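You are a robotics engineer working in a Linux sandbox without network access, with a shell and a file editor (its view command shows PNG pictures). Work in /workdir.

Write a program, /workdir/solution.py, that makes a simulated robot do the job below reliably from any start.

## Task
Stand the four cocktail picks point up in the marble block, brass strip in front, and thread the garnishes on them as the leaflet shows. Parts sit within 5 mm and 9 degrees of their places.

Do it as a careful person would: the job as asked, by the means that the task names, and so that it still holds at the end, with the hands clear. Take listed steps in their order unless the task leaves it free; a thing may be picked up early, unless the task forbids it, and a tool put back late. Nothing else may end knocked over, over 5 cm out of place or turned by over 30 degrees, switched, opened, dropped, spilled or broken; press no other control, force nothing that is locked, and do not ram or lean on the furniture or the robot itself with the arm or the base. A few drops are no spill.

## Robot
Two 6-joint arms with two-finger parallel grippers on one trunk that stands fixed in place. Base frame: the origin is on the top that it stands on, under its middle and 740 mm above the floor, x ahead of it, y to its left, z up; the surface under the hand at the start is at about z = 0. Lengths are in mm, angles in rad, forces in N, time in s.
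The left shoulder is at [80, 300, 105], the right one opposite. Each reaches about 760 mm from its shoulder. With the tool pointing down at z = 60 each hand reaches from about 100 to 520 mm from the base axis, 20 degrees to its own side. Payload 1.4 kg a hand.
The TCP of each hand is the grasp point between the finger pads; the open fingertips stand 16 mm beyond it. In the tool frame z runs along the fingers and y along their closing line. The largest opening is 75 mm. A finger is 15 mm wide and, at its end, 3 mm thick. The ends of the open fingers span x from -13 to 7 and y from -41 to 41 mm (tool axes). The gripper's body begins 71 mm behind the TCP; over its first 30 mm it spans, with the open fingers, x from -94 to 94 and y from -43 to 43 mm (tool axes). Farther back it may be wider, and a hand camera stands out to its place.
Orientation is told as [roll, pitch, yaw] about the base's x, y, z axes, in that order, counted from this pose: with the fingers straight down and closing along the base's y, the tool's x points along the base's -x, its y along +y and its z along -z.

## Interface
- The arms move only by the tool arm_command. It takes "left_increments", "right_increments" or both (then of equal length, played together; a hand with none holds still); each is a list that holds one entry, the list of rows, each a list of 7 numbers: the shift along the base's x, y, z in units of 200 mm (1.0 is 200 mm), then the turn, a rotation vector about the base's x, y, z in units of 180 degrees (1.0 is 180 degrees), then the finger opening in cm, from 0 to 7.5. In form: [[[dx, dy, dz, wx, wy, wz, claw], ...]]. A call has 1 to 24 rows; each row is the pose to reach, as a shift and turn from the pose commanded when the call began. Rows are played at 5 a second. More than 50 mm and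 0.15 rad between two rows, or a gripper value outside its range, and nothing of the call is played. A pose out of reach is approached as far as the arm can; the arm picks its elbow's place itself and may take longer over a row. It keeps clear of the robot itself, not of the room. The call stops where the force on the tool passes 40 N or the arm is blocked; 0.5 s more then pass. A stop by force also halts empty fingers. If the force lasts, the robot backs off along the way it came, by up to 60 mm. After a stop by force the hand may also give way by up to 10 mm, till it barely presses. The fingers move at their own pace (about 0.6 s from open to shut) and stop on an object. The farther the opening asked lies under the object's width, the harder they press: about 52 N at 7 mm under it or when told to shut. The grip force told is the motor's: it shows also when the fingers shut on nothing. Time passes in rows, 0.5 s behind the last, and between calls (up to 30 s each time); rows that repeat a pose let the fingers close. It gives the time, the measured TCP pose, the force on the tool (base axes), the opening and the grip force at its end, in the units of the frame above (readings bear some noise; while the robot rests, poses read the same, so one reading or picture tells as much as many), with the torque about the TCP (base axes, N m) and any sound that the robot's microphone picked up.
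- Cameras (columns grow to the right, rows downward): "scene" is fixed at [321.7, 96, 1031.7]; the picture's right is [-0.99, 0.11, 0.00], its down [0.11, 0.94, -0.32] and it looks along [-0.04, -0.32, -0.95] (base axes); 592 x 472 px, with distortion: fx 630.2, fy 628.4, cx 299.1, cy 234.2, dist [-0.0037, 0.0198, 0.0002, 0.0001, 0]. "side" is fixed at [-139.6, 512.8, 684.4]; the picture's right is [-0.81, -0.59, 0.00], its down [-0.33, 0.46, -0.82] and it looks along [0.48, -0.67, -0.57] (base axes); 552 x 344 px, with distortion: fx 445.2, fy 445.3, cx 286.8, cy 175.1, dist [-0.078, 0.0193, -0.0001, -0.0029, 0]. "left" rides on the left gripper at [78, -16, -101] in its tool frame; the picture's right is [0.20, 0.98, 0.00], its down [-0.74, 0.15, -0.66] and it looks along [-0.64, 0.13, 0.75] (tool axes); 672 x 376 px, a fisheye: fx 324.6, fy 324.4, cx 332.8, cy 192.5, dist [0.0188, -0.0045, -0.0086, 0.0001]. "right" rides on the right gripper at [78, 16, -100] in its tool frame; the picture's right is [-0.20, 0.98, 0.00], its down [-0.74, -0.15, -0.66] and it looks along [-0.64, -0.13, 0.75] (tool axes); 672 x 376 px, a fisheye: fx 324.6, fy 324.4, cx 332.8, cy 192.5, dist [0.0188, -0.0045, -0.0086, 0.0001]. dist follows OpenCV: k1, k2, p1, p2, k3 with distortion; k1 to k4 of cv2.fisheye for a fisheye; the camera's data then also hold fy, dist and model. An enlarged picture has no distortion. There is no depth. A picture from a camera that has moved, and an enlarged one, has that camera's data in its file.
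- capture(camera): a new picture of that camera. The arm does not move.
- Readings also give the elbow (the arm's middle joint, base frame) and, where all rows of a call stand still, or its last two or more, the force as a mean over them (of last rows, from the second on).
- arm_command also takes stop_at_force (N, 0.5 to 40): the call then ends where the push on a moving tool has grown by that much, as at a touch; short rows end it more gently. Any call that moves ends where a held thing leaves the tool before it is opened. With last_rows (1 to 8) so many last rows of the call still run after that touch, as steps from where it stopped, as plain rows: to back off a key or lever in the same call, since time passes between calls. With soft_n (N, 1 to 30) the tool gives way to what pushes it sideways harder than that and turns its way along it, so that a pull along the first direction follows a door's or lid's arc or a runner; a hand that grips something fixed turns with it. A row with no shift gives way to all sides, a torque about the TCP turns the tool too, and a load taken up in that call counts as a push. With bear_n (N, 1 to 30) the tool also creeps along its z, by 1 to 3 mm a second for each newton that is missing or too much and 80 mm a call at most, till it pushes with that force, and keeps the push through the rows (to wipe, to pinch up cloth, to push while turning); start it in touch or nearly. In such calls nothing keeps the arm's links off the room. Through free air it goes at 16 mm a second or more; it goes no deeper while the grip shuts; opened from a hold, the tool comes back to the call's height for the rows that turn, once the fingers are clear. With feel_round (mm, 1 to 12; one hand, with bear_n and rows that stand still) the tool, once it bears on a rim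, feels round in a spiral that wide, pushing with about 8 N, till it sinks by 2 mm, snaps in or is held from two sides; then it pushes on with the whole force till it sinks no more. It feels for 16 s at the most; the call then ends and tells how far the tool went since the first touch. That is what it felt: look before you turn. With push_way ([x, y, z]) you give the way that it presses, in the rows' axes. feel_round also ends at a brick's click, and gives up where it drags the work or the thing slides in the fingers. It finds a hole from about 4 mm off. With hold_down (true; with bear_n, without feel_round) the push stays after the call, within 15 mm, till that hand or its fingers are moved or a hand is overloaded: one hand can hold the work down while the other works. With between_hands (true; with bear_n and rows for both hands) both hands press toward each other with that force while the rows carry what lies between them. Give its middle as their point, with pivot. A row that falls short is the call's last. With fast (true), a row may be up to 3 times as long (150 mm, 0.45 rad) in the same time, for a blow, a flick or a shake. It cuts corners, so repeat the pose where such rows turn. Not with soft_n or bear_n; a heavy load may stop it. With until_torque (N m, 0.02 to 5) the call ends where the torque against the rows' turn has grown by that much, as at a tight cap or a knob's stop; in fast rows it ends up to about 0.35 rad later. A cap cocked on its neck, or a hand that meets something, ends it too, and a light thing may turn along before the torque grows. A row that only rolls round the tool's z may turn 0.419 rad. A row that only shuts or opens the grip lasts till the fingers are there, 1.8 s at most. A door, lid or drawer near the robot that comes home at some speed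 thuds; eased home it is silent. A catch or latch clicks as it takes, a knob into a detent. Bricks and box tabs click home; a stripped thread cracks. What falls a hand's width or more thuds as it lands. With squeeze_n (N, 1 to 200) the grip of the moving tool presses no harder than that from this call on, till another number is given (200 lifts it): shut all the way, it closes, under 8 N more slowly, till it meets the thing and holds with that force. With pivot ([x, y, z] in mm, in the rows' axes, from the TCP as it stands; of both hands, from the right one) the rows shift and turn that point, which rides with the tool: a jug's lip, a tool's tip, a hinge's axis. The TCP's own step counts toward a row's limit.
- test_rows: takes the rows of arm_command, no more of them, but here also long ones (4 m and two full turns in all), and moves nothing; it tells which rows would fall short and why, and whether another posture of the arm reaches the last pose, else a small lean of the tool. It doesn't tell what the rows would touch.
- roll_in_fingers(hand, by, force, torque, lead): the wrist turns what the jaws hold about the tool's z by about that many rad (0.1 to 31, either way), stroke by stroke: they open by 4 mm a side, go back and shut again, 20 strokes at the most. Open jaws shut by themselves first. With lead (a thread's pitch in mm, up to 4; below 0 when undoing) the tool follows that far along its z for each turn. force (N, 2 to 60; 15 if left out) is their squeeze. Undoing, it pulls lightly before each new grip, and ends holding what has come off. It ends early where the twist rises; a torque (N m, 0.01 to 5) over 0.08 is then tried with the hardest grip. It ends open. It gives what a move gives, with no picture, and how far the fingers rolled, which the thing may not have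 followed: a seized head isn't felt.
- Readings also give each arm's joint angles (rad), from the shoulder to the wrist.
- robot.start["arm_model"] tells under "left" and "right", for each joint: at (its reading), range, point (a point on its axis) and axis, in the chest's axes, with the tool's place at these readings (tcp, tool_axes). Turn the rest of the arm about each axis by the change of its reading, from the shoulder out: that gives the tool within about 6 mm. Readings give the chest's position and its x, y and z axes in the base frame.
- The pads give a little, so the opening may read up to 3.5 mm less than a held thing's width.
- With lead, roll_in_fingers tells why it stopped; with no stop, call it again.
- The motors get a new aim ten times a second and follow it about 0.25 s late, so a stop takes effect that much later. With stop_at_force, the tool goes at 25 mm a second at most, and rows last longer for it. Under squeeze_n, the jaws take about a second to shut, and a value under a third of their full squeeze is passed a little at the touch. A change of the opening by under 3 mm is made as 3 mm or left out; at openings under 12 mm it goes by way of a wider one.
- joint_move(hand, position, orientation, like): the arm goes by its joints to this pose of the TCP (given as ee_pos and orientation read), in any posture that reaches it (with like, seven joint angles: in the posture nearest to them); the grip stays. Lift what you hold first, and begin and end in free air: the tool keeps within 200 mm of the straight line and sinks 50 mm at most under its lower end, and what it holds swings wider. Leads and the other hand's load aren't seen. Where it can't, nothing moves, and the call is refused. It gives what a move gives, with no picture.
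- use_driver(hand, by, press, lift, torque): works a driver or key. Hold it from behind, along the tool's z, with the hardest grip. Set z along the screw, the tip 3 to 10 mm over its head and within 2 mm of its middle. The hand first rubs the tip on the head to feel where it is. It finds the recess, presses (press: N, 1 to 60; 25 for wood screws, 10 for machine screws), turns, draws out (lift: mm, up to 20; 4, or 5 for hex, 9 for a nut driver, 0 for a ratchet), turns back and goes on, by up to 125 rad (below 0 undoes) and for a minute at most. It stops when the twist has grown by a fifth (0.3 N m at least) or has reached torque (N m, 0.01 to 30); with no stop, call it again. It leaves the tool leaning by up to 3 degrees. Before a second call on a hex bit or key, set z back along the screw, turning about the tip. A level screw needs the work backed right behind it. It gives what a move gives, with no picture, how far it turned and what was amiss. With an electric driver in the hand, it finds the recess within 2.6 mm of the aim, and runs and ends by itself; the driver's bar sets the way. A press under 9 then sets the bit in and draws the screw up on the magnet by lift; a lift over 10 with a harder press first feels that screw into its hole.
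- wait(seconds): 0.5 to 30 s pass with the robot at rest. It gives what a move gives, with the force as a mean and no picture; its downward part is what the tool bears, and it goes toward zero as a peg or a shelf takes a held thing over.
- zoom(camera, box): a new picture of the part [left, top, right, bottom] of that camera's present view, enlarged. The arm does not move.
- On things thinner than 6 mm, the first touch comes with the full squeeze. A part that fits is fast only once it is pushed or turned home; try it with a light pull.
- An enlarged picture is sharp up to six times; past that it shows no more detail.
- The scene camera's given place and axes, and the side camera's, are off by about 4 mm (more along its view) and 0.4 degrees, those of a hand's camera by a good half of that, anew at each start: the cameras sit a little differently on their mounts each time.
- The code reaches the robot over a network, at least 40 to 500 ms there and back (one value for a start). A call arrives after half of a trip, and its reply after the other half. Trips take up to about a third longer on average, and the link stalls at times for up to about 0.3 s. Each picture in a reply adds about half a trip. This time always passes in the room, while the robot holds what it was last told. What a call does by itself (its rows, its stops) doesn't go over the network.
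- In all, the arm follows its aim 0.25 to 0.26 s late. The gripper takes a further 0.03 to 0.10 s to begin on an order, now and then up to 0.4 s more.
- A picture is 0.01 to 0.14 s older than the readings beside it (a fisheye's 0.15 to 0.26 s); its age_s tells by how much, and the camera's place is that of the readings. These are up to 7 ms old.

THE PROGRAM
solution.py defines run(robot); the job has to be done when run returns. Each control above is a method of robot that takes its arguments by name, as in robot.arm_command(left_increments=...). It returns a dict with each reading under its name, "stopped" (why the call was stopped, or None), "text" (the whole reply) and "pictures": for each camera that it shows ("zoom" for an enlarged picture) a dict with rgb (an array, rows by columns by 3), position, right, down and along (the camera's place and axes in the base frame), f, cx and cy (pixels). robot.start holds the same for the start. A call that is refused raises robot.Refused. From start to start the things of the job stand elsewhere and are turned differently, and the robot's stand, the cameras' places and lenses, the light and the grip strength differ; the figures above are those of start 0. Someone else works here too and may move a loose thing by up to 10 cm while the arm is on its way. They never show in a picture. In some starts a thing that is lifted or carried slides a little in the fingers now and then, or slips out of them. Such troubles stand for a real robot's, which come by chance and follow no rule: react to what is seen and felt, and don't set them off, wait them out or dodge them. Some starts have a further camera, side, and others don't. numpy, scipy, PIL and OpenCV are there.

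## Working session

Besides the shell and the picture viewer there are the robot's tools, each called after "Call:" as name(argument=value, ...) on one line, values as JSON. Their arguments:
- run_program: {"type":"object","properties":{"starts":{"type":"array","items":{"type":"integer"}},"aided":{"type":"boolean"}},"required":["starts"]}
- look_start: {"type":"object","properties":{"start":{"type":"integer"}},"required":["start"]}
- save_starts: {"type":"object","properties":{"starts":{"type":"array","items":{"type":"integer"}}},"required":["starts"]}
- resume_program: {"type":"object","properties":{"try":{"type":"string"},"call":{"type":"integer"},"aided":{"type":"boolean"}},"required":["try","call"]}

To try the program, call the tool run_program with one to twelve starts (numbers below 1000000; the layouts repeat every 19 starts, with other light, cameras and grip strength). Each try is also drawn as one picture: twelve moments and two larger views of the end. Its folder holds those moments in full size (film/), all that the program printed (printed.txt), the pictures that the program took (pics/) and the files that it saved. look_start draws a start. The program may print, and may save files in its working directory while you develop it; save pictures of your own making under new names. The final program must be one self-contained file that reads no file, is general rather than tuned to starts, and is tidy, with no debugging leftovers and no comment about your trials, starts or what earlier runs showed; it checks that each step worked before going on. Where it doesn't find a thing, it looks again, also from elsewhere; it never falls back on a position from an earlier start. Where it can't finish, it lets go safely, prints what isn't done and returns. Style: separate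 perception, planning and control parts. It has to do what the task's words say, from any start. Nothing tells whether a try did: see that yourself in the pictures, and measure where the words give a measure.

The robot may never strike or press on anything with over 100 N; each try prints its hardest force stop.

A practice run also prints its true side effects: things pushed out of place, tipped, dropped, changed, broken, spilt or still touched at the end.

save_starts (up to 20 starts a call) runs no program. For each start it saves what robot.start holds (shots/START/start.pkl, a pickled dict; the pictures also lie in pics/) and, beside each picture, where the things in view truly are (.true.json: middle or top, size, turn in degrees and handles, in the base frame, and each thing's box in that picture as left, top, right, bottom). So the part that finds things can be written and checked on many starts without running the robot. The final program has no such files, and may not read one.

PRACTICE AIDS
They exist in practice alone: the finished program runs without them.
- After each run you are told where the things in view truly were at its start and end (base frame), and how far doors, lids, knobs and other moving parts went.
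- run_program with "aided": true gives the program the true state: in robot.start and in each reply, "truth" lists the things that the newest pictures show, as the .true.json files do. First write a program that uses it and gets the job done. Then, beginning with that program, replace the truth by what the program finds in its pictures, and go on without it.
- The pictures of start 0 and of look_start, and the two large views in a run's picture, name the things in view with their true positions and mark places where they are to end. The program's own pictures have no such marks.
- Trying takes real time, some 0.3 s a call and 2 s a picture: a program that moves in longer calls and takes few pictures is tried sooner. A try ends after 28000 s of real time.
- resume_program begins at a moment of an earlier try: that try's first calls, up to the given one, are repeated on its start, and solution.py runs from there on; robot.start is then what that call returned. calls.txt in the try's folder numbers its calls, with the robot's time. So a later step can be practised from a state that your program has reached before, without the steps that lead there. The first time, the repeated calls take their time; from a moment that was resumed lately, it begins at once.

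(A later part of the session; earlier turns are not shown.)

View /workdir/v/a.png

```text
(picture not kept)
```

```bash
cd /workdir && ls && wc -l src/* dev/* && cat src/a_base.py src/b_things.py src/c_camera.py
```

```text
ba.py
bias.py
build.py
dev
dips.py
dv.py
fits.py
geo.py
kin.py
lib.py
mont.py
pb.py
pics
probe_base.py
runs
shots
show.py
solution.py
src
start0
t1.py
t10.py
t11.py
t12.py
t13.py
t14.py
t15.py
t16.py
t17.py
t18.py
t19.py
t2.py
t20.py
t21.py
t22.py
t23.py
t24.py
t25.py
t26.py
t27.py
t3.py
t4.py
t5.py
t6.py
t7.py
t8.py
t9.py
v
  209 src/a_base.py
  129 src/b_things.py
  222 src/c_camera.py
  269 src/d_find.py
   31 src/e_eye.py
  133 src/f_plan.py
  142 src/g_arm.py
  179 src/h_job.py
   81 dev/log.py
   15 dev/rest.py
   12 dev/selfc.py
 1422 total
"""Stands four cocktail picks in the marble block and threads the garnishes on them.

The right arm does all the work. It first learns its own kinematic errors from its hand
camera, then measures every part before gripping it, in the fingers, and after setting it.

Parts of this file: geometry, the things of the job, perception, planning, control, the job.
Lengths are in mm and angles in rad.
"""
from collections import namedtuple
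from itertools import combinations, product

import cv2
import numpy as np
from scipy import sparse
from scipy.sparse.csgraph import connected_components
from scipy.sparse.linalg import spsolve
from scipy.spatial import ConvexHull
from scipy.spatial.transform import Rotation


class Setback(Exception):
    """A step did not work out; it may be tried again."""


# ======================================================================================
# Geometry
# ======================================================================================

UP = np.array([0.0, 0.0, 1.0])
FINGERS_DOWN = np.diag([-1.0, 1.0, -1.0])
DEG = np.pi / 180


def length(v):
    return np.linalg.norm(v, axis=-1)


def unit(v):
    return v / (length(v)[..., None] + 1e-12)


def skew(v):
    """The matrices that take the cross product with v."""
    return np.cross(np.eye(3), np.asarray(v, float)[..., None, :])


def turn(vector):
    """Rotation matrices from rotation vectors."""
    vector = np.asarray(vector, float)
    angle, k = length(vector)[..., None, None], skew(unit(vector))
    return np.eye(3) + np.sin(angle) * k + (1 - np.cos(angle)) * k @ k


def turn_between(first, second):
    """The rotation vectors, in base axes, that take the first axes to the second."""
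    matrix = second @ np.swapaxes(first, -1, -2)
    return Rotation.from_matrix(matrix.reshape(-1, 3, 3)).as_rotvec().reshape(matrix.shape[:-1])


def swing(first, second):
    """The smallest rotation that takes the first direction to the second."""
    axis = np.cross(first, second)
    return turn(unit(axis) * np.arctan2(length(axis), first @ second))


def wrap(angle, period=2 * np.pi):
    return (angle + period / 2) % period - period / 2


def tool_axes(heading, tilt):
    """Tool axes with a level closing line and the fingers tilted toward the heading."""
    heading, tilt = np.asarray(heading)[..., None], np.asarray(tilt)[..., None]
    return turn(heading * UP) @ turn(tilt * [0, -1, 0]) @ FINGERS_DOWN


class Pose:
    """A place p with axes R (as columns), or an array of them."""

    def __init__(self, p, R=np.eye(3)):
        self.p, self.R = np.asarray(p, float), R

    def __matmul__(self, other):
        return Pose(self.p + (self.R @ other.p[..., None])[..., 0], self.R @ other.R)

    def inverse(self):
        return Pose(-self.p @ self.R, self.R.T)

    def outward(self, points):
        """Points given in this frame, told in the frame around it."""
        return np.asarray(points, float) @ self.R.T + self.p

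    def inward(self, points):
        return (np.asarray(points, float) - self.p) @ self.R

    def shifted(self, shift):
        return Pose(self.p + shift, self.R)

    @property
    def axis(self):
        return self.R[..., 2]

    @property
    def yaw(self):
        """The turn about the vertical; for the tool, its heading."""
        return np.arctan2(-self.R[..., 0, 1], self.R[..., 1, 1])


class Solid:
    """The convex hull of some corners."""

    def __init__(self, corners):
        hull = ConvexHull(corners)
        self.corners = hull.points[hull.vertices]
        self.planes = np.unique(hull.equations.round(4), axis=0)

    def distance(self, points):
        """A lower bound of the distance; below zero inside."""
        return (points @ self.planes[:, :3].T + self.planes[:, 3]).max(-1)

    def hides(self, points, eye, margin):
        """Whether the solid, grown by the margin, lies between the eye and each point."""
        outside = points @ self.planes[:, :3].T + self.planes[:, 3] - margin
        rate = (eye - points) @ self.planes[:, :3].T + 1e-9
        crossing = -outside / rate
        enters = np.where(rate < 0, crossing, 0).max(-1)
        leaves = np.where(rate > 0, crossing, 1).min(-1)
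        return np.maximum(enters, 0) < np.minimum(leaves, 1)


def box(xs, ys, zs):
    return Solid(list(product(xs, ys, zs)))


def ring(radius, z, x=0.0, y=0.0, count=48):
    angle = np.arange(count) * 2 * np.pi / count
    return np.c_[x + radius * np.cos(angle), y + radius * np.sin(angle), np.full(count, z)]


def rectangle(half_x, y0, y1, z):
    return np.array([[-half_x, y0, z], [half_x, y0, z], [half_x, y1, z], [-half_x, y1, z]], float)


def turned(profile):
    """A convex solid of revolution from (radius, z) pairs."""
    return Solid(np.vstack([ring(radius, z) for radius, z in profile]))


def along_loop(loop, spacing):
    """Evenly spaced points on a closed line, with its direction at each."""
    sides = np.roll(loop, -1, axis=0) - loop
    ends = np.cumsum(length(sides))
    count = max(8, int(ends[-1] / spacing))
    way = (np.arange(count) + 0.5) * ends[-1] / count
    side = np.searchsorted(ends, way)
    direction = unit(sides[side])
    return loop[side] + sides[side] - direction * (ends[side] - way)[:, None], direction


class Kinematics:
    """The right arm's nominal chain. All methods take arrays of postures or poses, too."""

    JOINTS = [0, 1, 3, 4, 5, 6]

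    def __init__(self, start):
        model = start["arm_model"]["right"]
        chest = Pose(start["chest position"], np.array(start["chest axes"], float).T)
        self.home = np.array(model["at"])[self.JOINTS]
        self.low, self.high = np.array(model["range"])[self.JOINTS].T
        self.pivots = chest.outward(np.array(model["point"])[self.JOINTS])
        self.axes = unit(np.array(model["axis"])[self.JOINTS] @ chest.R.T)
        axes = Rotation.from_matrix(np.array(model["tool_axes"]).T).as_matrix()
        self.tool = chest @ Pose(model["tcp"], axes)

    def chain(self, q):
        """The tool's pose, and a point on each joint's axis and its direction."""
        link = Pose(np.zeros(q.shape[:-1] + (3,)), np.broadcast_to(np.eye(3), q.shape[:-1] + (3, 3)))
        pivots, axes = [], []
        for joint, (pivot, axis) in enumerate(zip(self.pivots, self.axes)):
            pivots.append(link.R @ pivot + link.p)
            axes.append(link.R @ axis)
            R = turn((q[..., joint, None] - self.home[joint]) * axis)
            link = link @ Pose(pivot - R @ pivot, R)
        return link @ self.tool, np.stack(pivots, -2), np.stack(axes, -2)

    def pose(self, q):
        return self.chain(q)[0]

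    def solve(self, pose, near=None):
        """The posture for a pose, whatever the joints' ranges; NaN where the arm is too short."""
        wrist = (pose @ Pose(self.tool.inward(self.pivots[5]))).p - self.pivots[0]
        q = np.zeros(wrist.shape[:-1] + (6,)) + (self.home if near is None else near)
        if near is None:
            q[..., 0] = np.arctan2(wrist[..., 1], wrist[..., 0]) * self.axes[0, 2]
        for _ in range(30):
            tool, pivots, axes = self.chain(q)
            miss = np.concatenate([pose.p - tool.p, 200 * turn_between(tool.R, pose.R)], -1)
            if length(miss).max() < 0.01:
                break
            slope = np.concatenate([np.cross(axes, tool.p[..., None, :] - pivots), 200 * axes], -1)
            normal = slope @ np.swapaxes(slope, -1, -2) + 10 * np.eye(6)
            step = np.linalg.solve(normal, slope @ miss[..., None])[..., 0]
            q = q + step / np.maximum(1, np.abs(step).max(-1, keepdims=True) / 0.35)
        return np.where(length(miss)[..., None] < 0.5, q, np.nan)

    def slack(self, q):
        """How far the tightest joint is from the end of its range."""
        return np.nan_to_num(np.minimum(q - self.low, self.high - q).min(-1), nan=-1.0)


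# ======================================================================================
# The things of the job
# ======================================================================================

class Shape:
    """Convex solids and lines drawn on them. The origin is under the middle, z is up."""

    def __init__(self, name, solids, marks=(), spacing=1.5, yaws=None, colour=None):
        self.name, self.solids, self.spacing, self.colour = name, solids, spacing, colour
        self.yaws = yaws  # the range of turns in which it is looked for; None if it is round
        self.lines = marks
        self.marks = [along_loop(mark, min(spacing, 1.2) if np.ptp(mark[:, 0]) < 15 else spacing) for mark in marks]
        self.corners = np.vstack([solid.corners for solid in solids])
        self.height, self.width = self.corners[:, 2].max(), 2 * self.corners[:, 1].max()
        self.radius = length(self.corners[:, :2]).max()
        self.bounds = box(*zip(self.corners.min(0), self.corners.max(0)))
        self.relief = max([0] + [-solids[0].distance(mark).min() for mark in marks])  # how deep marks are sunk
        self.skin = np.vstack([self.edges(eye)[0] for eye in ring(1000, 500, count=5)])[::3]

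    def edges(self, eye):
        """The points and directions of the outlines and marks that show from the eye."""
        facing = swing(UP, unit(UP * self.height / 2 - eye))
        loops = list(self.marks)
        for solid in self.solids:
            seen = (solid.corners - eye) @ facing
            flat = (1000 * seen[:, :2] / seen[:, 2:]).astype(np.float32)
            outline = cv2.convexHull(flat, returnPoints=False)[:, 0]
            loops.append(along_loop(solid.corners[outline], self.spacing))
        points, directions = map(np.vstack, zip(*loops))
        shown = ~self.hides(points, eye, -0.25 - self.relief)
        return points[shown], directions[shown]

    def hides(self, points, eye, margin):
        hidden = self.bounds.hides(points, eye, margin)
        hidden[hidden] = np.any([solid.hides(points[hidden], eye, margin) for solid in self.solids], axis=0)
        return hidden

    def squashed(self, width):
        """The shape pressed to this width along its y."""
        scale = [1, min(width / self.width, 1), 1]
        return Shape(self.name, [Solid(solid.corners * scale) for solid in self.solids],
                     [line * scale for line in self.lines], self.spacing, self.yaws, self.colour)


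# A thing's doubt is the covariance of its shift and turn, in its own axes.
Thing = namedtuple("Thing", "shape pose doubt", defaults=[0.0])
Colour = namedtuple("Colour", "hues saturations darkest", defaults=[0.0])  # ranges, the hues in degrees


def corners(*things):
    return np.vstack([thing.pose.outward(thing.shape.corners) for thing in things])


def ball(name, radius, height, colour, barrel=False):
    """A ball or a barrel with flat ends, bored along its axis."""
    way, bulge = np.linspace(-1, 1, 17), radius - END_RADIUS
    radii = radius - bulge * way ** 2 if barrel else np.sqrt(radius ** 2 - bulge * (radius + END_RADIUS) * way ** 2)
    marks = [ring(MOUTH_RADIUS, height)] + [ring(END_RADIUS, height)] * barrel
    return Shape(name, [turned(zip(radii, height / 2 * (1 + way)))], marks, colour=colour)


def wheel(name, radius, height, colour):
    """A slice with rings of rind and pith round its bore."""
    marks = [ring(mark, height) for mark in (radius - 1.7, radius - 5, 5.55, MOUTH_RADIUS)]
    return Shape(name, [turned([(radius, 0), (radius, height)])], marks, 2.0, colour=colour)


def cube(name, side, height, colour):
    half = side / 2
    marks = [rectangle(half, -half, half, height), ring(3.15, height)]
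    return Shape(name, [box((-half, half), (-half, half), (0, height))], marks, yaws=(-45 * DEG, 45 * DEG), colour=colour)


MOUTH_RADIUS, END_RADIUS = 3.7, 6.1
CHERRY = ball("cherry", 11.35, 19.3, Colour((-35, 14), (0.25, 1)))
OLIVE = ball("olive", 10.0, 24.2, Colour((48, 100), (0.3, 1)), barrel=True)
ONION = ball("pearl onion", 10.4, 17.1, Colour((-180, 180), (0, 0.27), 0.45))
ORANGE = wheel("orange wheel", 25.0, 8.0, Colour((8, 48), (0.25, 1)))
LIME = wheel("lime wheel", 21.0, 8.0, Colour((58, 140), (0.2, 1)))
GINGER = cube("candied ginger", 18.0, 12.9, Colour((14, 39), (0.35, 1)))
PINEAPPLE = cube("pineapple cube", 20.0, 18.0, Colour((39, 65), (0.3, 1)))
GARNISHES = (ORANGE, LIME, CHERRY, OLIVE, PINEAPPLE, GINGER, ONION)

COLLAR_TOP, PICK_LENGTH, SHAFT_RADIUS = 44.0, 118.0, 1.6
SHAFT = turned([(SHAFT_RADIUS, 40), (SHAFT_RADIUS, 112), (0.3, PICK_LENGTH)])
PICK = Shape("pick", [turned([(3.0, 0), (4.0, 1), (4.0, 38)]),
                      turned([(6, 35), (7, 36), (7, 43), (6, COLLAR_TOP)]), SHAFT])

# The leaflet: the block's seats from left to right with the brass strip in front, each from the bottom up.
RECIPE = ((PICK, CHERRY, ORANGE, CHERRY), (PICK, GINGER, LIME, CHERRY),
          (PICK, OLIVE, ONION, OLIVE), (PICK, PINEAPPLE, ORANGE, CHERRY))

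BLOCK_TOP = 34.0
BLOCK_SEATS = np.array([[x, 8.0, 9.0] for x in (-93, -31, 31, 93)])  # where the picks' feet stand
BLOCK = Shape("marble block", [box((-127.5, 127.5), (-35, 35), (0, BLOCK_TOP))],
              [rectangle(110, -31, -23, BLOCK_TOP + 0.3), rectangle(110, 13, 21, -35.3)[:, [0, 2, 1]]]
              + [ring(4.5, BLOCK_TOP - 1.0, x, y) for x, y, _ in BLOCK_SEATS], 4.0, (-135 * DEG, -45 * DEG))

HOLDER_SEATS = np.array([[x, 0.0, 5.0] for x in (-67.5, -22.5, 22.5, 67.5)])
HOLDER = Shape("pick holder", [box((-87.5, 87.5), (-23, 23), (0, 26))],
               [rectangle(87.5, -23, 23, 26)] + [ring(5.7, 26, x, y) for x, y, _ in HOLDER_SEATS], 4.0, (0, np.pi),
               Colour((15, 50), (0.2, 1)))

TRAY_FLOOR = 4.0


def finger(side):
    """A finger with its carrier, in the tool's frame when shut."""
    sections = [((-4.5, 4.2), 3, 16), ((-30, 7), 8, -10), ((-62, 7), 19, -40), ((-94, 7), 23, -50), ((-94, 7), 25, -62)]
    corners = [list(product(xs, (0, side * thickness), (z,))) for xs, thickness, z in sections]
    solids = [Solid(lower + upper) for lower, upper in zip(corners, corners[1:])]
    return Shape("finger", solids + [box((-94, 7), (-side * 40, side * 26), (-71, -61))])


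FINGERS = {side: finger(side) for side in (-1, 1)}
FINGER_CORNER = np.array([4.2, 0.0, 16.0])  # the lowest point of the tilted fingers
HAND_BODY = Shape("hand", [box((-94, 8), (-44, 44), (-90, -71)), box((-100, -12), (-32, 32), (-200, -90))])
HAND_CAMERA = Shape("camera", [Solid([(x, y, z) for y in (-1, 35) for x, z in
                                      ((66, -109), (89, -88), (106, -107), (83, -129))]),
                               Solid([(x, y + dy, z + dz) for x, y, z in ((-14, 4, -126), (80, 16, -110))
                                      for dy, dz in product((-6, 6), repeat=2)])])


def hand_things(tool, opening):
    """The fingers and the gripper's body as things."""
    fingers = [Thing(shape, tool @ Pose([0, side * opening / 2, 0])) for side, shape in FINGERS.items()]
    return fingers + [Thing(HAND_BODY, tool)]


# ======================================================================================
# Perception: cameras and the arm's calibration
# ======================================================================================

FAINT_EDGE = 3.0  # grey levels


def camera_pose(picture):
    axes = np.array([picture["right"], picture["down"], picture["along"]]).T
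    return Pose(picture["position"], Rotation.from_matrix(axes).as_matrix())


class View:
    """A picture with its lens and the camera's pose."""

    OPPONENT_COLOURS = np.array([[0.33, 0.34, 0.33], [1, -1, 0], [0.4, 0.4, -0.8]], np.float32)

    def __init__(self, picture, pose=None):
        self.rgb = picture["rgb"]
        self.pose = pose or camera_pose(picture)
        self.size = np.array(self.rgb.shape[1::-1])
        self.focal = np.array([picture["f"], picture.get("fy", picture["f"])])
        self.centre = np.array([picture["cx"], picture["cy"]])
        self.model, self.dist = picture.get("model"), picture.get("dist")
        self.tones = self.rgb.astype(np.float32) @ self.OPPONENT_COLOURS.T
        brightness = self.tones[::8, ::8, 0]
        self.white = 1 + np.median(self.rgb[::8, ::8][brightness >= np.median(brightness)], axis=0)
        self.screens = []  # the things that may stand in the way of the view
        self._slopes = {}

    def _distort(self, x):
        r2 = np.minimum((x * x).sum(-1, keepdims=True), 100) + 1e-12
        if self.model == "fisheye":
            angle = np.arctan(np.sqrt(r2))
            return x * angle / np.sqrt(r2) * np.polyval([*self.dist[::-1], 1], angle ** 2)
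        if self.dist is None:
            return x
        k1, k2, p1, p2, k3 = self.dist
        r2, p = np.minimum(r2, 2), np.array([p2, p1])
        return x * (np.polyval([k3, k2, k1, 1], r2) + 2 * (x @ p)[..., None]) + r2 * p

    def lens(self, local):
        """The pixels of points given in the camera's frame."""
        return self._distort(local[..., :2] / np.maximum(local[..., 2:], 1e-3)) * self.focal + self.centre

    def project(self, points):
        return self.lens(self.pose.inward(points))

    def rays(self, pixels):
        """Unit directions in the camera's frame."""
        wanted = (pixels - self.centre) / self.focal
        x = wanted.copy()
        for _ in range(40):
            x *= (length(wanted) / (length(self._distort(x)) + 1e-12))[..., None]
        return unit(np.concatenate([x, np.ones_like(x[..., :1])], -1))

    def shows(self, points, margin=0.7, others=()):
        """Which points lie in the picture and behind nothing."""
        pixels = self.project(points)
        shown = ((pixels > 3) & (pixels < self.size - 4)).all(-1) & (unit(points - self.pose.p) @ self.pose.axis > 0.52)
        for thing in (*self.screens, *others):
            shown[shown] = ~thing.shape.hides(thing.pose.inward(points[shown]), thing.pose.inward(self.pose.p), margin)
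        return shown

    def slopes(self, blur):
        blur = max(0.8, round(2 * blur) / 2)
        if blur not in self._slopes:
            self._slopes[blur] = slope_field(self.tones, blur)
        return self._slopes[blur]

    def scale(self, point):
        """Pixels per mm at a point."""
        across = unit(np.cross(point - self.pose.p, self.pose.R[:, 1]))
        return length(self.project(point + across) - self.project(point))


def sample(image, pixels):
    """The image's values at a two-dimensional array of pixels."""
    return cv2.remap(image, pixels.astype(np.float32), None, cv2.INTER_LINEAR, borderMode=cv2.BORDER_REPLICATE)


def slope_field(tones, blur):
    """The squared slope of the tones: its size, and its direction as a vector at twice the angle."""
    smooth = cv2.GaussianBlur(tones, (0, 0), blur)
    x, y = (cv2.Scharr(smooth, -1, *order, scale=np.hypot(blur, 1) / 32) for order in ((1, 0), (0, 1)))
    total = np.ones((1, 3), np.float32)
    return np.dstack([cv2.transform(part, total) for part in (x * x + y * y, x * x - y * y, 2 * x * y)])


def doubled(directions):
    """Unit vectors at twice the angle of the normals to these directions."""
    x, y = np.moveaxis(unit(directions[..., :2]), -1, 0)
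    return np.stack([y * y - x * x, -2 * x * y], -1)


def edge_strength(slopes):
    """Slopes scaled so that any distinct edge counts as one, whatever its contrast."""
    return slopes[..., 1:] / (slopes[..., :1] + FAINT_EDGE ** 2)


class Calibration:
    """How the true joints and the hand camera's mount differ from what is read.

    Each joint has an offset, a gain error, a sag under the hand's weight and some play.
    They are found by a bundle adjustment over features that several hand pictures show.
    """

    PLAY = 0.0027  # the motor's way across half of a joint's play
    SPREAD = np.r_[[0.002, 0.03, 0.03, 0.04, 0.04, 0.08], [0.005] * 6, [0.02] * 6,
                   [0.003, 0.0003, 0.0003, 0.0003, 0.0015, 0.001], [2.5] * 3, [0.005] * 3]
    JITTER = np.array([0.0012, 0.0004, 0.0005, 0.0006, 0.0008, 0.0006])  # left over at any one posture
    PIXEL_NOISE = 0.001  # rad

    def __init__(self, kinematics, mount):
        self.kinematics, self.nominal_mount = kinematics, mount
        self.errors = np.zeros(len(self.SPREAD))
        self.shots, self.matches = [], []
        self.landmarks = np.zeros((0, 3))  # the places of the features that fit well

    def _causes(self, q, play):
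        """What each of a joint's four errors is multiplied by."""
        tool, pivots, axes = self.kinematics.chain(q)
        weight = (tool @ Pose([-44, 0, -130])).p[..., None, :]
        lever = (axes * np.cross(UP, weight - pivots)).sum(-1) / 400
        return np.stack([np.ones_like(q), q - self.kinematics.home, lever, play + 0 * q], -2)

    def _deviation(self, q, play):
        return (self._causes(q, play) * self.errors[:24].reshape(4, 6)).sum(-2)

    def joints(self, motors, play=0.0):
        return motors + self._deviation(motors, play)

    def motors(self, joints):
        return joints - self._deviation(joints - self._deviation(joints, 0.0), 0.0)

    @property
    def mount(self):
        """The camera's pose in the tool's frame."""
        return Pose(self.nominal_mount.p + self.errors[24:27], turn(self.errors[27:]) @ self.nominal_mount.R)

    def add(self, view, motors, play):
        """Takes in a hand picture and matches its features with those of the earlier ones."""
        sift = cv2.SIFT_create(1500, contrastThreshold=0.015, enable_precise_upscale=True)
        spots, looks = sift.detectAndCompute(cv2.cvtColor(view.rgb, cv2.COLOR_RGB2GRAY), None)
        if len(spots) < 20:
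            return
        rays = view.rays(np.array([spot.pt for spot in spots]))
        looks = np.sqrt(looks / looks.sum(1, keepdims=True))
        first = sum(len(shot["rays"]) for shot in self.shots)
        for shot in self.shots:
            unlike = 1 - looks @ shot["looks"].T
            best, second = np.partition(unlike, 1, axis=1)[:, :2].T
            partner = unlike.argmin(1)
            mutual = unlike.argmin(0)[partner] == np.arange(len(rays))
            on_hand = length(rays - shot["rays"][partner]) < 0.01
            good = np.flatnonzero((best < 0.55 * second) & mutual & ~on_hand)
            self.matches.append(np.c_[first + good, shot["first"] + partner[good]])
        self.shots.append(dict(rays=rays, looks=looks, first=first, motors=motors, play=play))

    def adjust(self):
        """Fits the errors to all pictures so far; returns how many sightings agree with the fit."""
        motors, play = (np.array([shot[key] for shot in self.shots]) for key in ("motors", "play"))
        jitter = np.zeros_like(motors)
        for gate in (0.1, 0.02, 0.006):
            cameras = self.kinematics.pose(self.joints(motors, play) + jitter) @ self.mount
            shot, ray, point, places = self._tracks(cameras, gate)
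            if len(places) < 20:
                return 0
            for _ in range(5):
                misses = self._improve(motors, play, jitter, shot, ray, point, places)
        agrees = misses < 2 * self.PIXEL_NOISE
        self.landmarks = places[np.bincount(point, agrees) > 3]
        return int(agrees.sum())

    def _tracks(self, cameras, gate):
        """Joins the matches into points; gives each sighting's shot, ray and point, and the points."""
        ray = np.vstack([shot["rays"] for shot in self.shots])
        shot = np.repeat(np.arange(len(self.shots)), [len(shot["rays"]) for shot in self.shots])
        eye, way = cameras.p[shot], np.einsum("nij,nj->ni", cameras.R[shot], ray)
        a, b = np.vstack(self.matches).T
        meet = np.abs((unit(np.cross(eye[a] - eye[b], way[b])) * way[a]).sum(1)) < gate
        links = sparse.coo_matrix((np.ones(meet.sum()), (a[meet], b[meet])), (len(ray),) * 2)
        count, point = connected_components(links, directed=False)
        across = np.eye(3) - way[:, :, None] * way[:, None, :]
        normal, pull, worst = np.zeros((count, 3, 3)), np.zeros((count, 3, 1)), np.zeros(count)
        np.add.at(normal, point, across)
        np.add.at(pull, point, across @ eye[:, :, None])
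        places = np.linalg.solve(normal + 1e-9 * np.eye(3), pull)[..., 0]
        np.maximum.at(worst, point, length(unit(places[point] - eye) - way))
        good = (np.bincount(point) > 2) & (np.linalg.eigvalsh(normal)[:, 0] > 0.01) & (worst < 1.5 * gate)
        used = good[point]
        return shot[used], ray[used], (np.cumsum(good) - 1)[point[used]], places[good]

    def _improve(self, motors, play, jitter, shot, ray, point, places):
        """One Gauss-Newton step on the errors, the jitter and the places, all changed in place."""
        tools, pivots, axes = self.kinematics.chain(self.joints(motors, play) + jitter)
        cameras = tools @ self.mount
        way, sight = np.einsum("nij,nj->ni", cameras.R[shot], ray), places[point] - cameras.p[shot]
        miss = unit(sight) - way
        usual = max(1.5 * self.PIXEL_NOISE, 2 * np.median(length(miss)))
        weight = 1.5 / np.hypot(usual, length(miss))

        by_place = (np.eye(3) - unit(sight)[:, :, None] * unit(sight)[:, None, :]) / length(sight)[:, None, None]
        sweep = np.cross(axes, cameras.p[:, None] - pivots)
        by_joint = skew(way) @ axes[shot].swapaxes(1, 2) - by_place @ sweep[shot].swapaxes(1, 2)
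        by_error = (by_joint[:, :, None] * self._causes(motors, play)[shot, None]).reshape(-1, 3, 24)
        slopes = np.concatenate([by_error, -by_place @ tools.R[shot], skew(way) @ tools.R[shot],
                                 by_joint, by_place], 2) * weight[:, None, None]
        shared, own = len(self.errors), len(self.errors) + jitter.size
        columns = np.c_[np.tile(np.arange(shared), (len(shot), 1)), shared + 6 * shot[:, None] + np.arange(6),
                        own + 3 * point[:, None] + np.arange(3)].repeat(3, axis=0)
        slope = sparse.csr_matrix((slopes.ravel(), columns.ravel(), np.arange(len(columns) + 1) * columns.shape[1]))
        prior = np.r_[self.SPREAD, np.tile(self.JITTER, len(motors)), np.full(places.size, 1e3)] ** -2
        pull = slope.T @ (miss * weight[:, None]).ravel()
        pull[:own] += prior[:own] * np.r_[self.errors, jitter.ravel()]
        step = spsolve((slope.T @ slope + sparse.diags(prior)).tocsc(), -pull)
        self.errors += step[:shared]
        jitter += step[shared:own].reshape(-1, 6)
        places += step[own:].reshape(-1, 3)
        return length(miss)
```

```bash
cd /workdir && cat src/d_find.py
```

```text
# ======================================================================================
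# Perception: finding and measuring things
# ======================================================================================

SEEN = 0.42  # the share of a thing's edges that must show for it to count as seen


def loosened(thing, level, height, yaw=0.0, lean=0.0):
    """The thing with more doubt about its pose."""
    spread = np.kron(np.eye(2), thing.pose.R.T) * [level, level, height, lean, lean, yaw * bool(thing.shape.yaws)]
    return thing._replace(doubt=thing.doubt + spread @ spread.T)


def as_gripped(thing, tool, opening):
    """The thing in the tool's frame, once the fingers have centred it, squared it up and squashed it."""
    pose = tool.inverse() @ thing.pose
    axes, middle = swing(pose.R[:, 1], np.array([0.0, 1.0, 0.0])) @ pose.R, thing.shape.height / 2 * UP
    shape = thing.shape if thing.shape is PICK else thing.shape.squashed(opening + 0.5)
    doubt = np.diag([0.6, 0.8, 0.4, 0.015, 0.015, 0.015 * bool(shape.yaws)]) ** 2
    return Thing(shape, Pose(pose.outward(middle) * [1, 0, 1] - axes @ middle, axes), doubt)


def slid(thing, shift, lean):
    """The held thing with doubt about how it has slid and turned between the fingers."""
    spread = np.diag([shift, 0.1 * shift, shift, 0.1 * lean, lean, 0.1 * lean * bool(thing.shape.yaws)])
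    spread[:3, 3:] = skew(thing.shape.height / 2 * UP) @ spread[3:, 3:]
    return thing._replace(doubt=thing.doubt + spread @ spread.T)


def nudged(pose, change):
    return pose @ Pose(change[..., :3], turn(change[..., 3:]))


def shown_edges(shape, pose, view, others):
    """The points and directions, in the shape's frame, of those of its edges that the view shows."""
    points, directions = shape.edges(pose.inward(view.pose.p))
    shown = view.shows(pose.outward(points), others=others)
    return points[shown], directions[shown]


def likely_changes(thing, views, others, freedom, count):
    """Tries poses within the thing's doubt; gives the best few, as multiples of the freedom."""
    outlines = []
    for view in views:
        points, directions = shown_edges(thing.shape, thing.pose, view, others)
        if len(points) > 5:
            every = 1 + len(points) // 100
            points, ends = points[::every], (points + directions)[::every]
            normals = doubled(view.project(thing.pose.outward(ends)) - view.project(thing.pose.outward(points)))
            outlines.append((view, points, normals, view.slopes(0.5 * view.scale(thing.pose.p))))

    def merits(changes):
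        poses, total = nudged(thing.pose, changes @ freedom.T), 0.0
        for view, points, normals, slopes in outlines:
            pixels = view.project(points @ poses.R.swapaxes(1, 2) + poses.p[:, None])
            total += (edge_strength(sample(slopes, pixels)) * normals).sum((1, 2))
        return total / max(1, sum(len(outline[1]) for outline in outlines)) - 0.01 * length(changes) ** 2

    scatter = np.random.default_rng(0).normal(size=(1500, 6))
    felt = length(freedom[:3].T) + length(freedom[3:].T) * length(thing.shape.bounds.corners).max()
    changes = 1.3 * scatter * (felt > 0.3)
    merit, best = merits(changes), []
    while len(best) < count and merit.max() > -1:
        top = changes[merit.argmax()]
        near = top + scatter[:150] * (felt > 0.3) / np.maximum(1.5 * felt, 2)
        best.append(near[merits(near).argmax()])
        merit[length((changes - top) * felt) < 2] = -1
    return best


def edge_misses(shape, pose, view, others, reach):
    """For each shown edge point: the way to the picture's edge, its trust, and its slope by the pose."""
    points, directions = shown_edges(shape, pose, view, others)
    if len(points) == 0:
        return np.zeros(0), np.zeros(0), np.zeros((0, 6))
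    scale, pixels = view.scale(pose.outward(points.mean(0))), view.project(pose.outward(points))
    by_shift = (view.project(pose.outward(points[:, None] + 0.1 * np.eye(3))) - pixels[:, None]) / 0.1
    along = unit(np.einsum("ni,nij->nj", directions, by_shift))
    normals = along[:, ::-1] * [1, -1]
    reach = max(reach * scale, 0.8)
    steps = np.arange(-int(2.5 * reach) - 1, int(2.5 * reach) + 2)
    slopes = sample(view.slopes(0.15 * scale), pixels[:, None] + steps[:, None] * normals[:, None])
    steep = np.sqrt(slopes[..., 0])
    before, here, after = steep[:, :-2], steep[:, 1:-1], steep[:, 2:]
    ways = steps[1:-1] + (after - before) / np.maximum(2 * (2 * here - before - after), 1e-3)
    strength = (edge_strength(slopes[:, 1:-1]) * doubled(along)[:, None]).sum(-1).clip(0)
    trust = strength * (here > np.maximum(before, after)) * np.exp(-0.5 * (ways / reach) ** 2)
    chosen = np.arange(len(points)), (trust * np.sqrt(here)).argmax(1)
    push = np.einsum("nij,nj->ni", by_shift, normals) / scale
    return ways[chosen] / scale, trust[chosen], np.c_[push, np.cross(points, push)]


def measure(thing, views, others=()):
    """Fits the thing's edges to the views. Gives the thing, and the share of its edges that were seen."""
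    variances, directions = np.linalg.eigh(thing.doubt)
    freedom, fits = directions * np.sqrt(variances.clip(0)), []
    for change in likely_changes(thing, views, others, freedom, 1 if len(views) > 2 else 3):
        for reach in (1.0, 0.7, 0.5, 0.35, 0.35):
            pose = nudged(thing.pose, freedom @ change)
            normal, pull, trusts = np.eye(6), -change, []
            for view in views:
                ways, trust, slope = edge_misses(thing.shape, pose, view, others, reach)
                noise = np.hypot(0.08, 0.25 / view.scale(pose.p))
                weighted = (slope @ freedom).T * trust / (max(len(trust), 40) * noise ** 2)
                normal, pull = normal + weighted @ slope @ freedom, pull + weighted @ ways
                trusts.extend(trust)
            change = change + np.linalg.solve(normal, pull)
        support = sum(trusts) / max(len(trusts), 15)
        fitted = Thing(thing.shape, nudged(thing.pose, freedom @ change), freedom @ np.linalg.solve(normal, freedom.T))
        fits.append((support - 0.005 * change @ change, fitted, support))
    return max(fits, key=lambda fit: fit[0])[1:]


def colour_of(thing, views):
    """The thing's hue, saturation and brightness, against the white of each picture."""
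    middle, colours = thing.shape.height / 2 * UP, []
    for view in views:
        rim, _ = thing.shape.edges(thing.pose.inward(view.pose.p))
        spots = thing.pose.outward(middle + (rim - middle) * np.array([0.5, 0.65, 0.8])[:, None, None])
        colours.extend(sample(view.rgb, view.project(spots)).reshape(-1, 3) / view.white)
    return cv2.cvtColor(np.median(colours, axis=0).astype(np.float32)[None, None], cv2.COLOR_RGB2HSV)[0, 0]


def has_its_colour(thing, views):
    if thing.shape.colour is None:
        return True
    hue, saturation, brightness = colour_of(thing, views)
    (low, high), (palest, fullest), darkest = thing.shape.colour
    return (hue - low) % 360 <= high - low and palest <= saturation <= fullest and brightness >= darkest


def overlaps(thing, others):
    middle = thing.pose.outward(thing.shape.height / 2 * UP)
    return any(solid.distance(other.pose.inward(middle)) < 4 for other in others for solid in other.shape.solids)


class Survey:
    """Finds things anywhere on the table, by their edges in top views made from many pictures."""

    STEP, COARSE = 1.25, 8  # mm a cell; cells between the points that are projected exactly
    CORNER, CELLS = np.array([60.0, -640.0]), (56 * 8, 80 * 8)

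    def __init__(self, views):
        self.views, self._levels = views, {}
        coarse = np.stack(np.meshgrid(*(np.arange(n // self.COARSE) for n in self.CELLS)), -1)
        self.grid = self.CORNER + ((coarse + 0.5) * self.COARSE - 0.5) * self.STEP

    @staticmethod
    def sharpness(view, points):
        """How well the view shows level detail at these points."""
        sight = view.pose.p - points
        return view.shows(points, margin=3.0) * (200 * sight[..., 2] / length(sight) ** 2) ** 2

    def best_views(self, point, count=6):
        sharpness = np.array([self.sharpness(view, point[None])[0] for view in self.views])
        return [self.views[index] for index in np.argsort(-sharpness)[:count] if sharpness[index] > 0]

    def level(self, z):
        """The edges at this height, as a mean over the views."""
        if z not in self._levels:
            points, total, weights = np.insert(self.grid, 2, z, axis=-1), 0.0, 0.05
            for view in self.views:
                weight = cv2.resize(self.sharpness(view, points).astype(np.float32), self.CELLS)[..., None]
                top_view = sample(view.tones, cv2.resize(view.project(points), self.CELLS))
                total, weights = total + weight * edge_strength(slope_field(top_view, 0.9)), weights + weight
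            self._levels[z] = total / weights
        return self._levels[z]

    def guesses(self, shape, z):
        """Poses at which the edges of the shape's top match, the best first."""
        points, directions = shape.edges(1e4 * UP)
        top = points[:, 2] > shape.height - 12.5
        points, directions, heights = points[top], directions[top], 3 * np.round((z + points[top, 2]) / 3)
        yaws = np.arange(*shape.yaws, 4 / shape.radius) if shape.yaws else [0.0]
        half, scores = int(shape.radius / self.STEP) + 2, []
        for yaw in yaws:
            R, score = turn(yaw * UP), 0.0
            columns, rows = np.round((points @ R.T)[:, :2] / self.STEP).astype(int).T + half
            for height in np.unique(heights):
                pattern = np.zeros((2 * half + 1, 2 * half + 1, 2), np.float32)
                np.add.at(pattern, (rows, columns), doubled(directions @ R.T) * (heights == height)[:, None])
                score += sum(cv2.filter2D(self.level(height)[..., k], -1, pattern[..., k],
                                          borderType=cv2.BORDER_CONSTANT) for k in (0, 1))
            scores.append(score / len(points))
        score, best_yaw = np.max(scores, axis=0), np.take(yaws, np.argmax(scores, axis=0))
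        while score.max() > 0.1:
            _, _, _, cell = cv2.minMaxLoc(score)
            yield Pose([*(self.CORNER + self.STEP * np.array(cell)), z], turn(best_yaw[cell[::-1]] * UP))
            cv2.circle(score, cell, 8, 0, -1)

    def check(self, thing, known):
        """Measures a thing that may stand at a known place."""
        views = self.best_views(thing.pose.outward(min(thing.shape.height, COLLAR_TOP) * UP))
        if not views or not has_its_colour(thing, views):
            return thing, 0.0
        return measure(loosened(thing, 1.5, 1.5, 0.03, 0.01), views, known)

    def find(self, shape, z, count=1, known=()):
        """Up to so many things of this shape that stand at this height, the surest first."""
        fits = []
        for pose, _ in zip(self.guesses(shape, z), range(60)):
            taken = [*known, *(thing for thing, support in fits if support > 0.6)]
            views = self.best_views(pose.outward(shape.height * UP))
            thing = loosened(Thing(shape, pose), 2.0, 2.5, 2 / shape.radius)
            if len(views) > 1 and not overlaps(thing, taken) and has_its_colour(thing, views):
                fits.append(measure(thing, views, known))
            if len(fits) > count + 2:
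                break
        found = []
        for thing, support in sorted(fits, key=lambda fit: -fit[1]):
            if support > SEEN and not overlaps(thing, found):
                found.append(thing)
        return found[:count]


class Scene:
    """Where the things of the job were last seen."""

    def __init__(self):
        self.block = self.holder = None
        self.loose, self.stacks = [], [[] for _ in RECIPE]

    def things(self, without=None):
        things = [self.block, self.holder, *self.loose, *sum(self.stacks, [])]
        return [thing for thing in things if thing is not None and thing is not without]

    def missing(self):
        """The seats and shapes that are still to be set, in the leaflet's order."""
        return [(seat, shapes[layer]) for layer in range(len(RECIPE[0])) for seat, shapes in enumerate(RECIPE)
                if layer >= len(self.stacks[seat])]

    def goal(self, seat):
        """The place of the next part at this seat of the block."""
        stack = self.stacks[seat]
        if not stack:
            return self.block.pose @ Pose(BLOCK_SEATS[seat])
        height = COLLAR_TOP + sum(thing.shape.height for thing in stack[1:])
        return Pose(stack[0].pose.outward(height * UP), self.block.pose.R)

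    def mouth(self, seat):
        """Where the next part's foot enters: the top of the hole, or the pick's point."""
        stack = self.stacks[seat]
        if not stack:
            return self.block.pose.outward([*BLOCK_SEATS[seat, :2], BLOCK_TOP])
        return stack[0].pose.outward(PICK_LENGTH * UP)

    def take_in(self, survey):
        """Finds everything anew."""
        blocks = survey.find(BLOCK, 0.0)
        if not blocks:
            raise Setback("the marble block is not seen")
        self.block, self.loose, table = blocks[0], [], blocks[0].pose.p[2]
        self.holder = next(iter(survey.find(HOLDER, table, 1, blocks)), None)
        counts, self.stacks = [len(stack) for stack in self.stacks], [[] for _ in RECIPE]
        for seat, (shapes, count) in enumerate(zip(RECIPE, counts)):
            for layer, shape in enumerate(shapes[:count + 1]):
                thing, support = survey.check(Thing(shape, self.goal(seat)), self.things())
                if layer < count or support > SEEN:
                    self.stacks[seat].append(thing)
        if self.holder is not None:
            table = self.holder.pose.p[2]
            picks = [survey.check(Thing(PICK, Pose(seat)), self.things()) for seat in self.holder.pose.outward(HOLDER_SEATS)]
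            self.loose += [pick for pick, support in picks if support > SEEN]
        wanted = [shape for _, shape in self.missing()]
        for shape in GARNISHES:
            if shape in wanted:
                self.loose += survey.find(shape, table + TRAY_FLOOR, wanted.count(shape), self.things())
```

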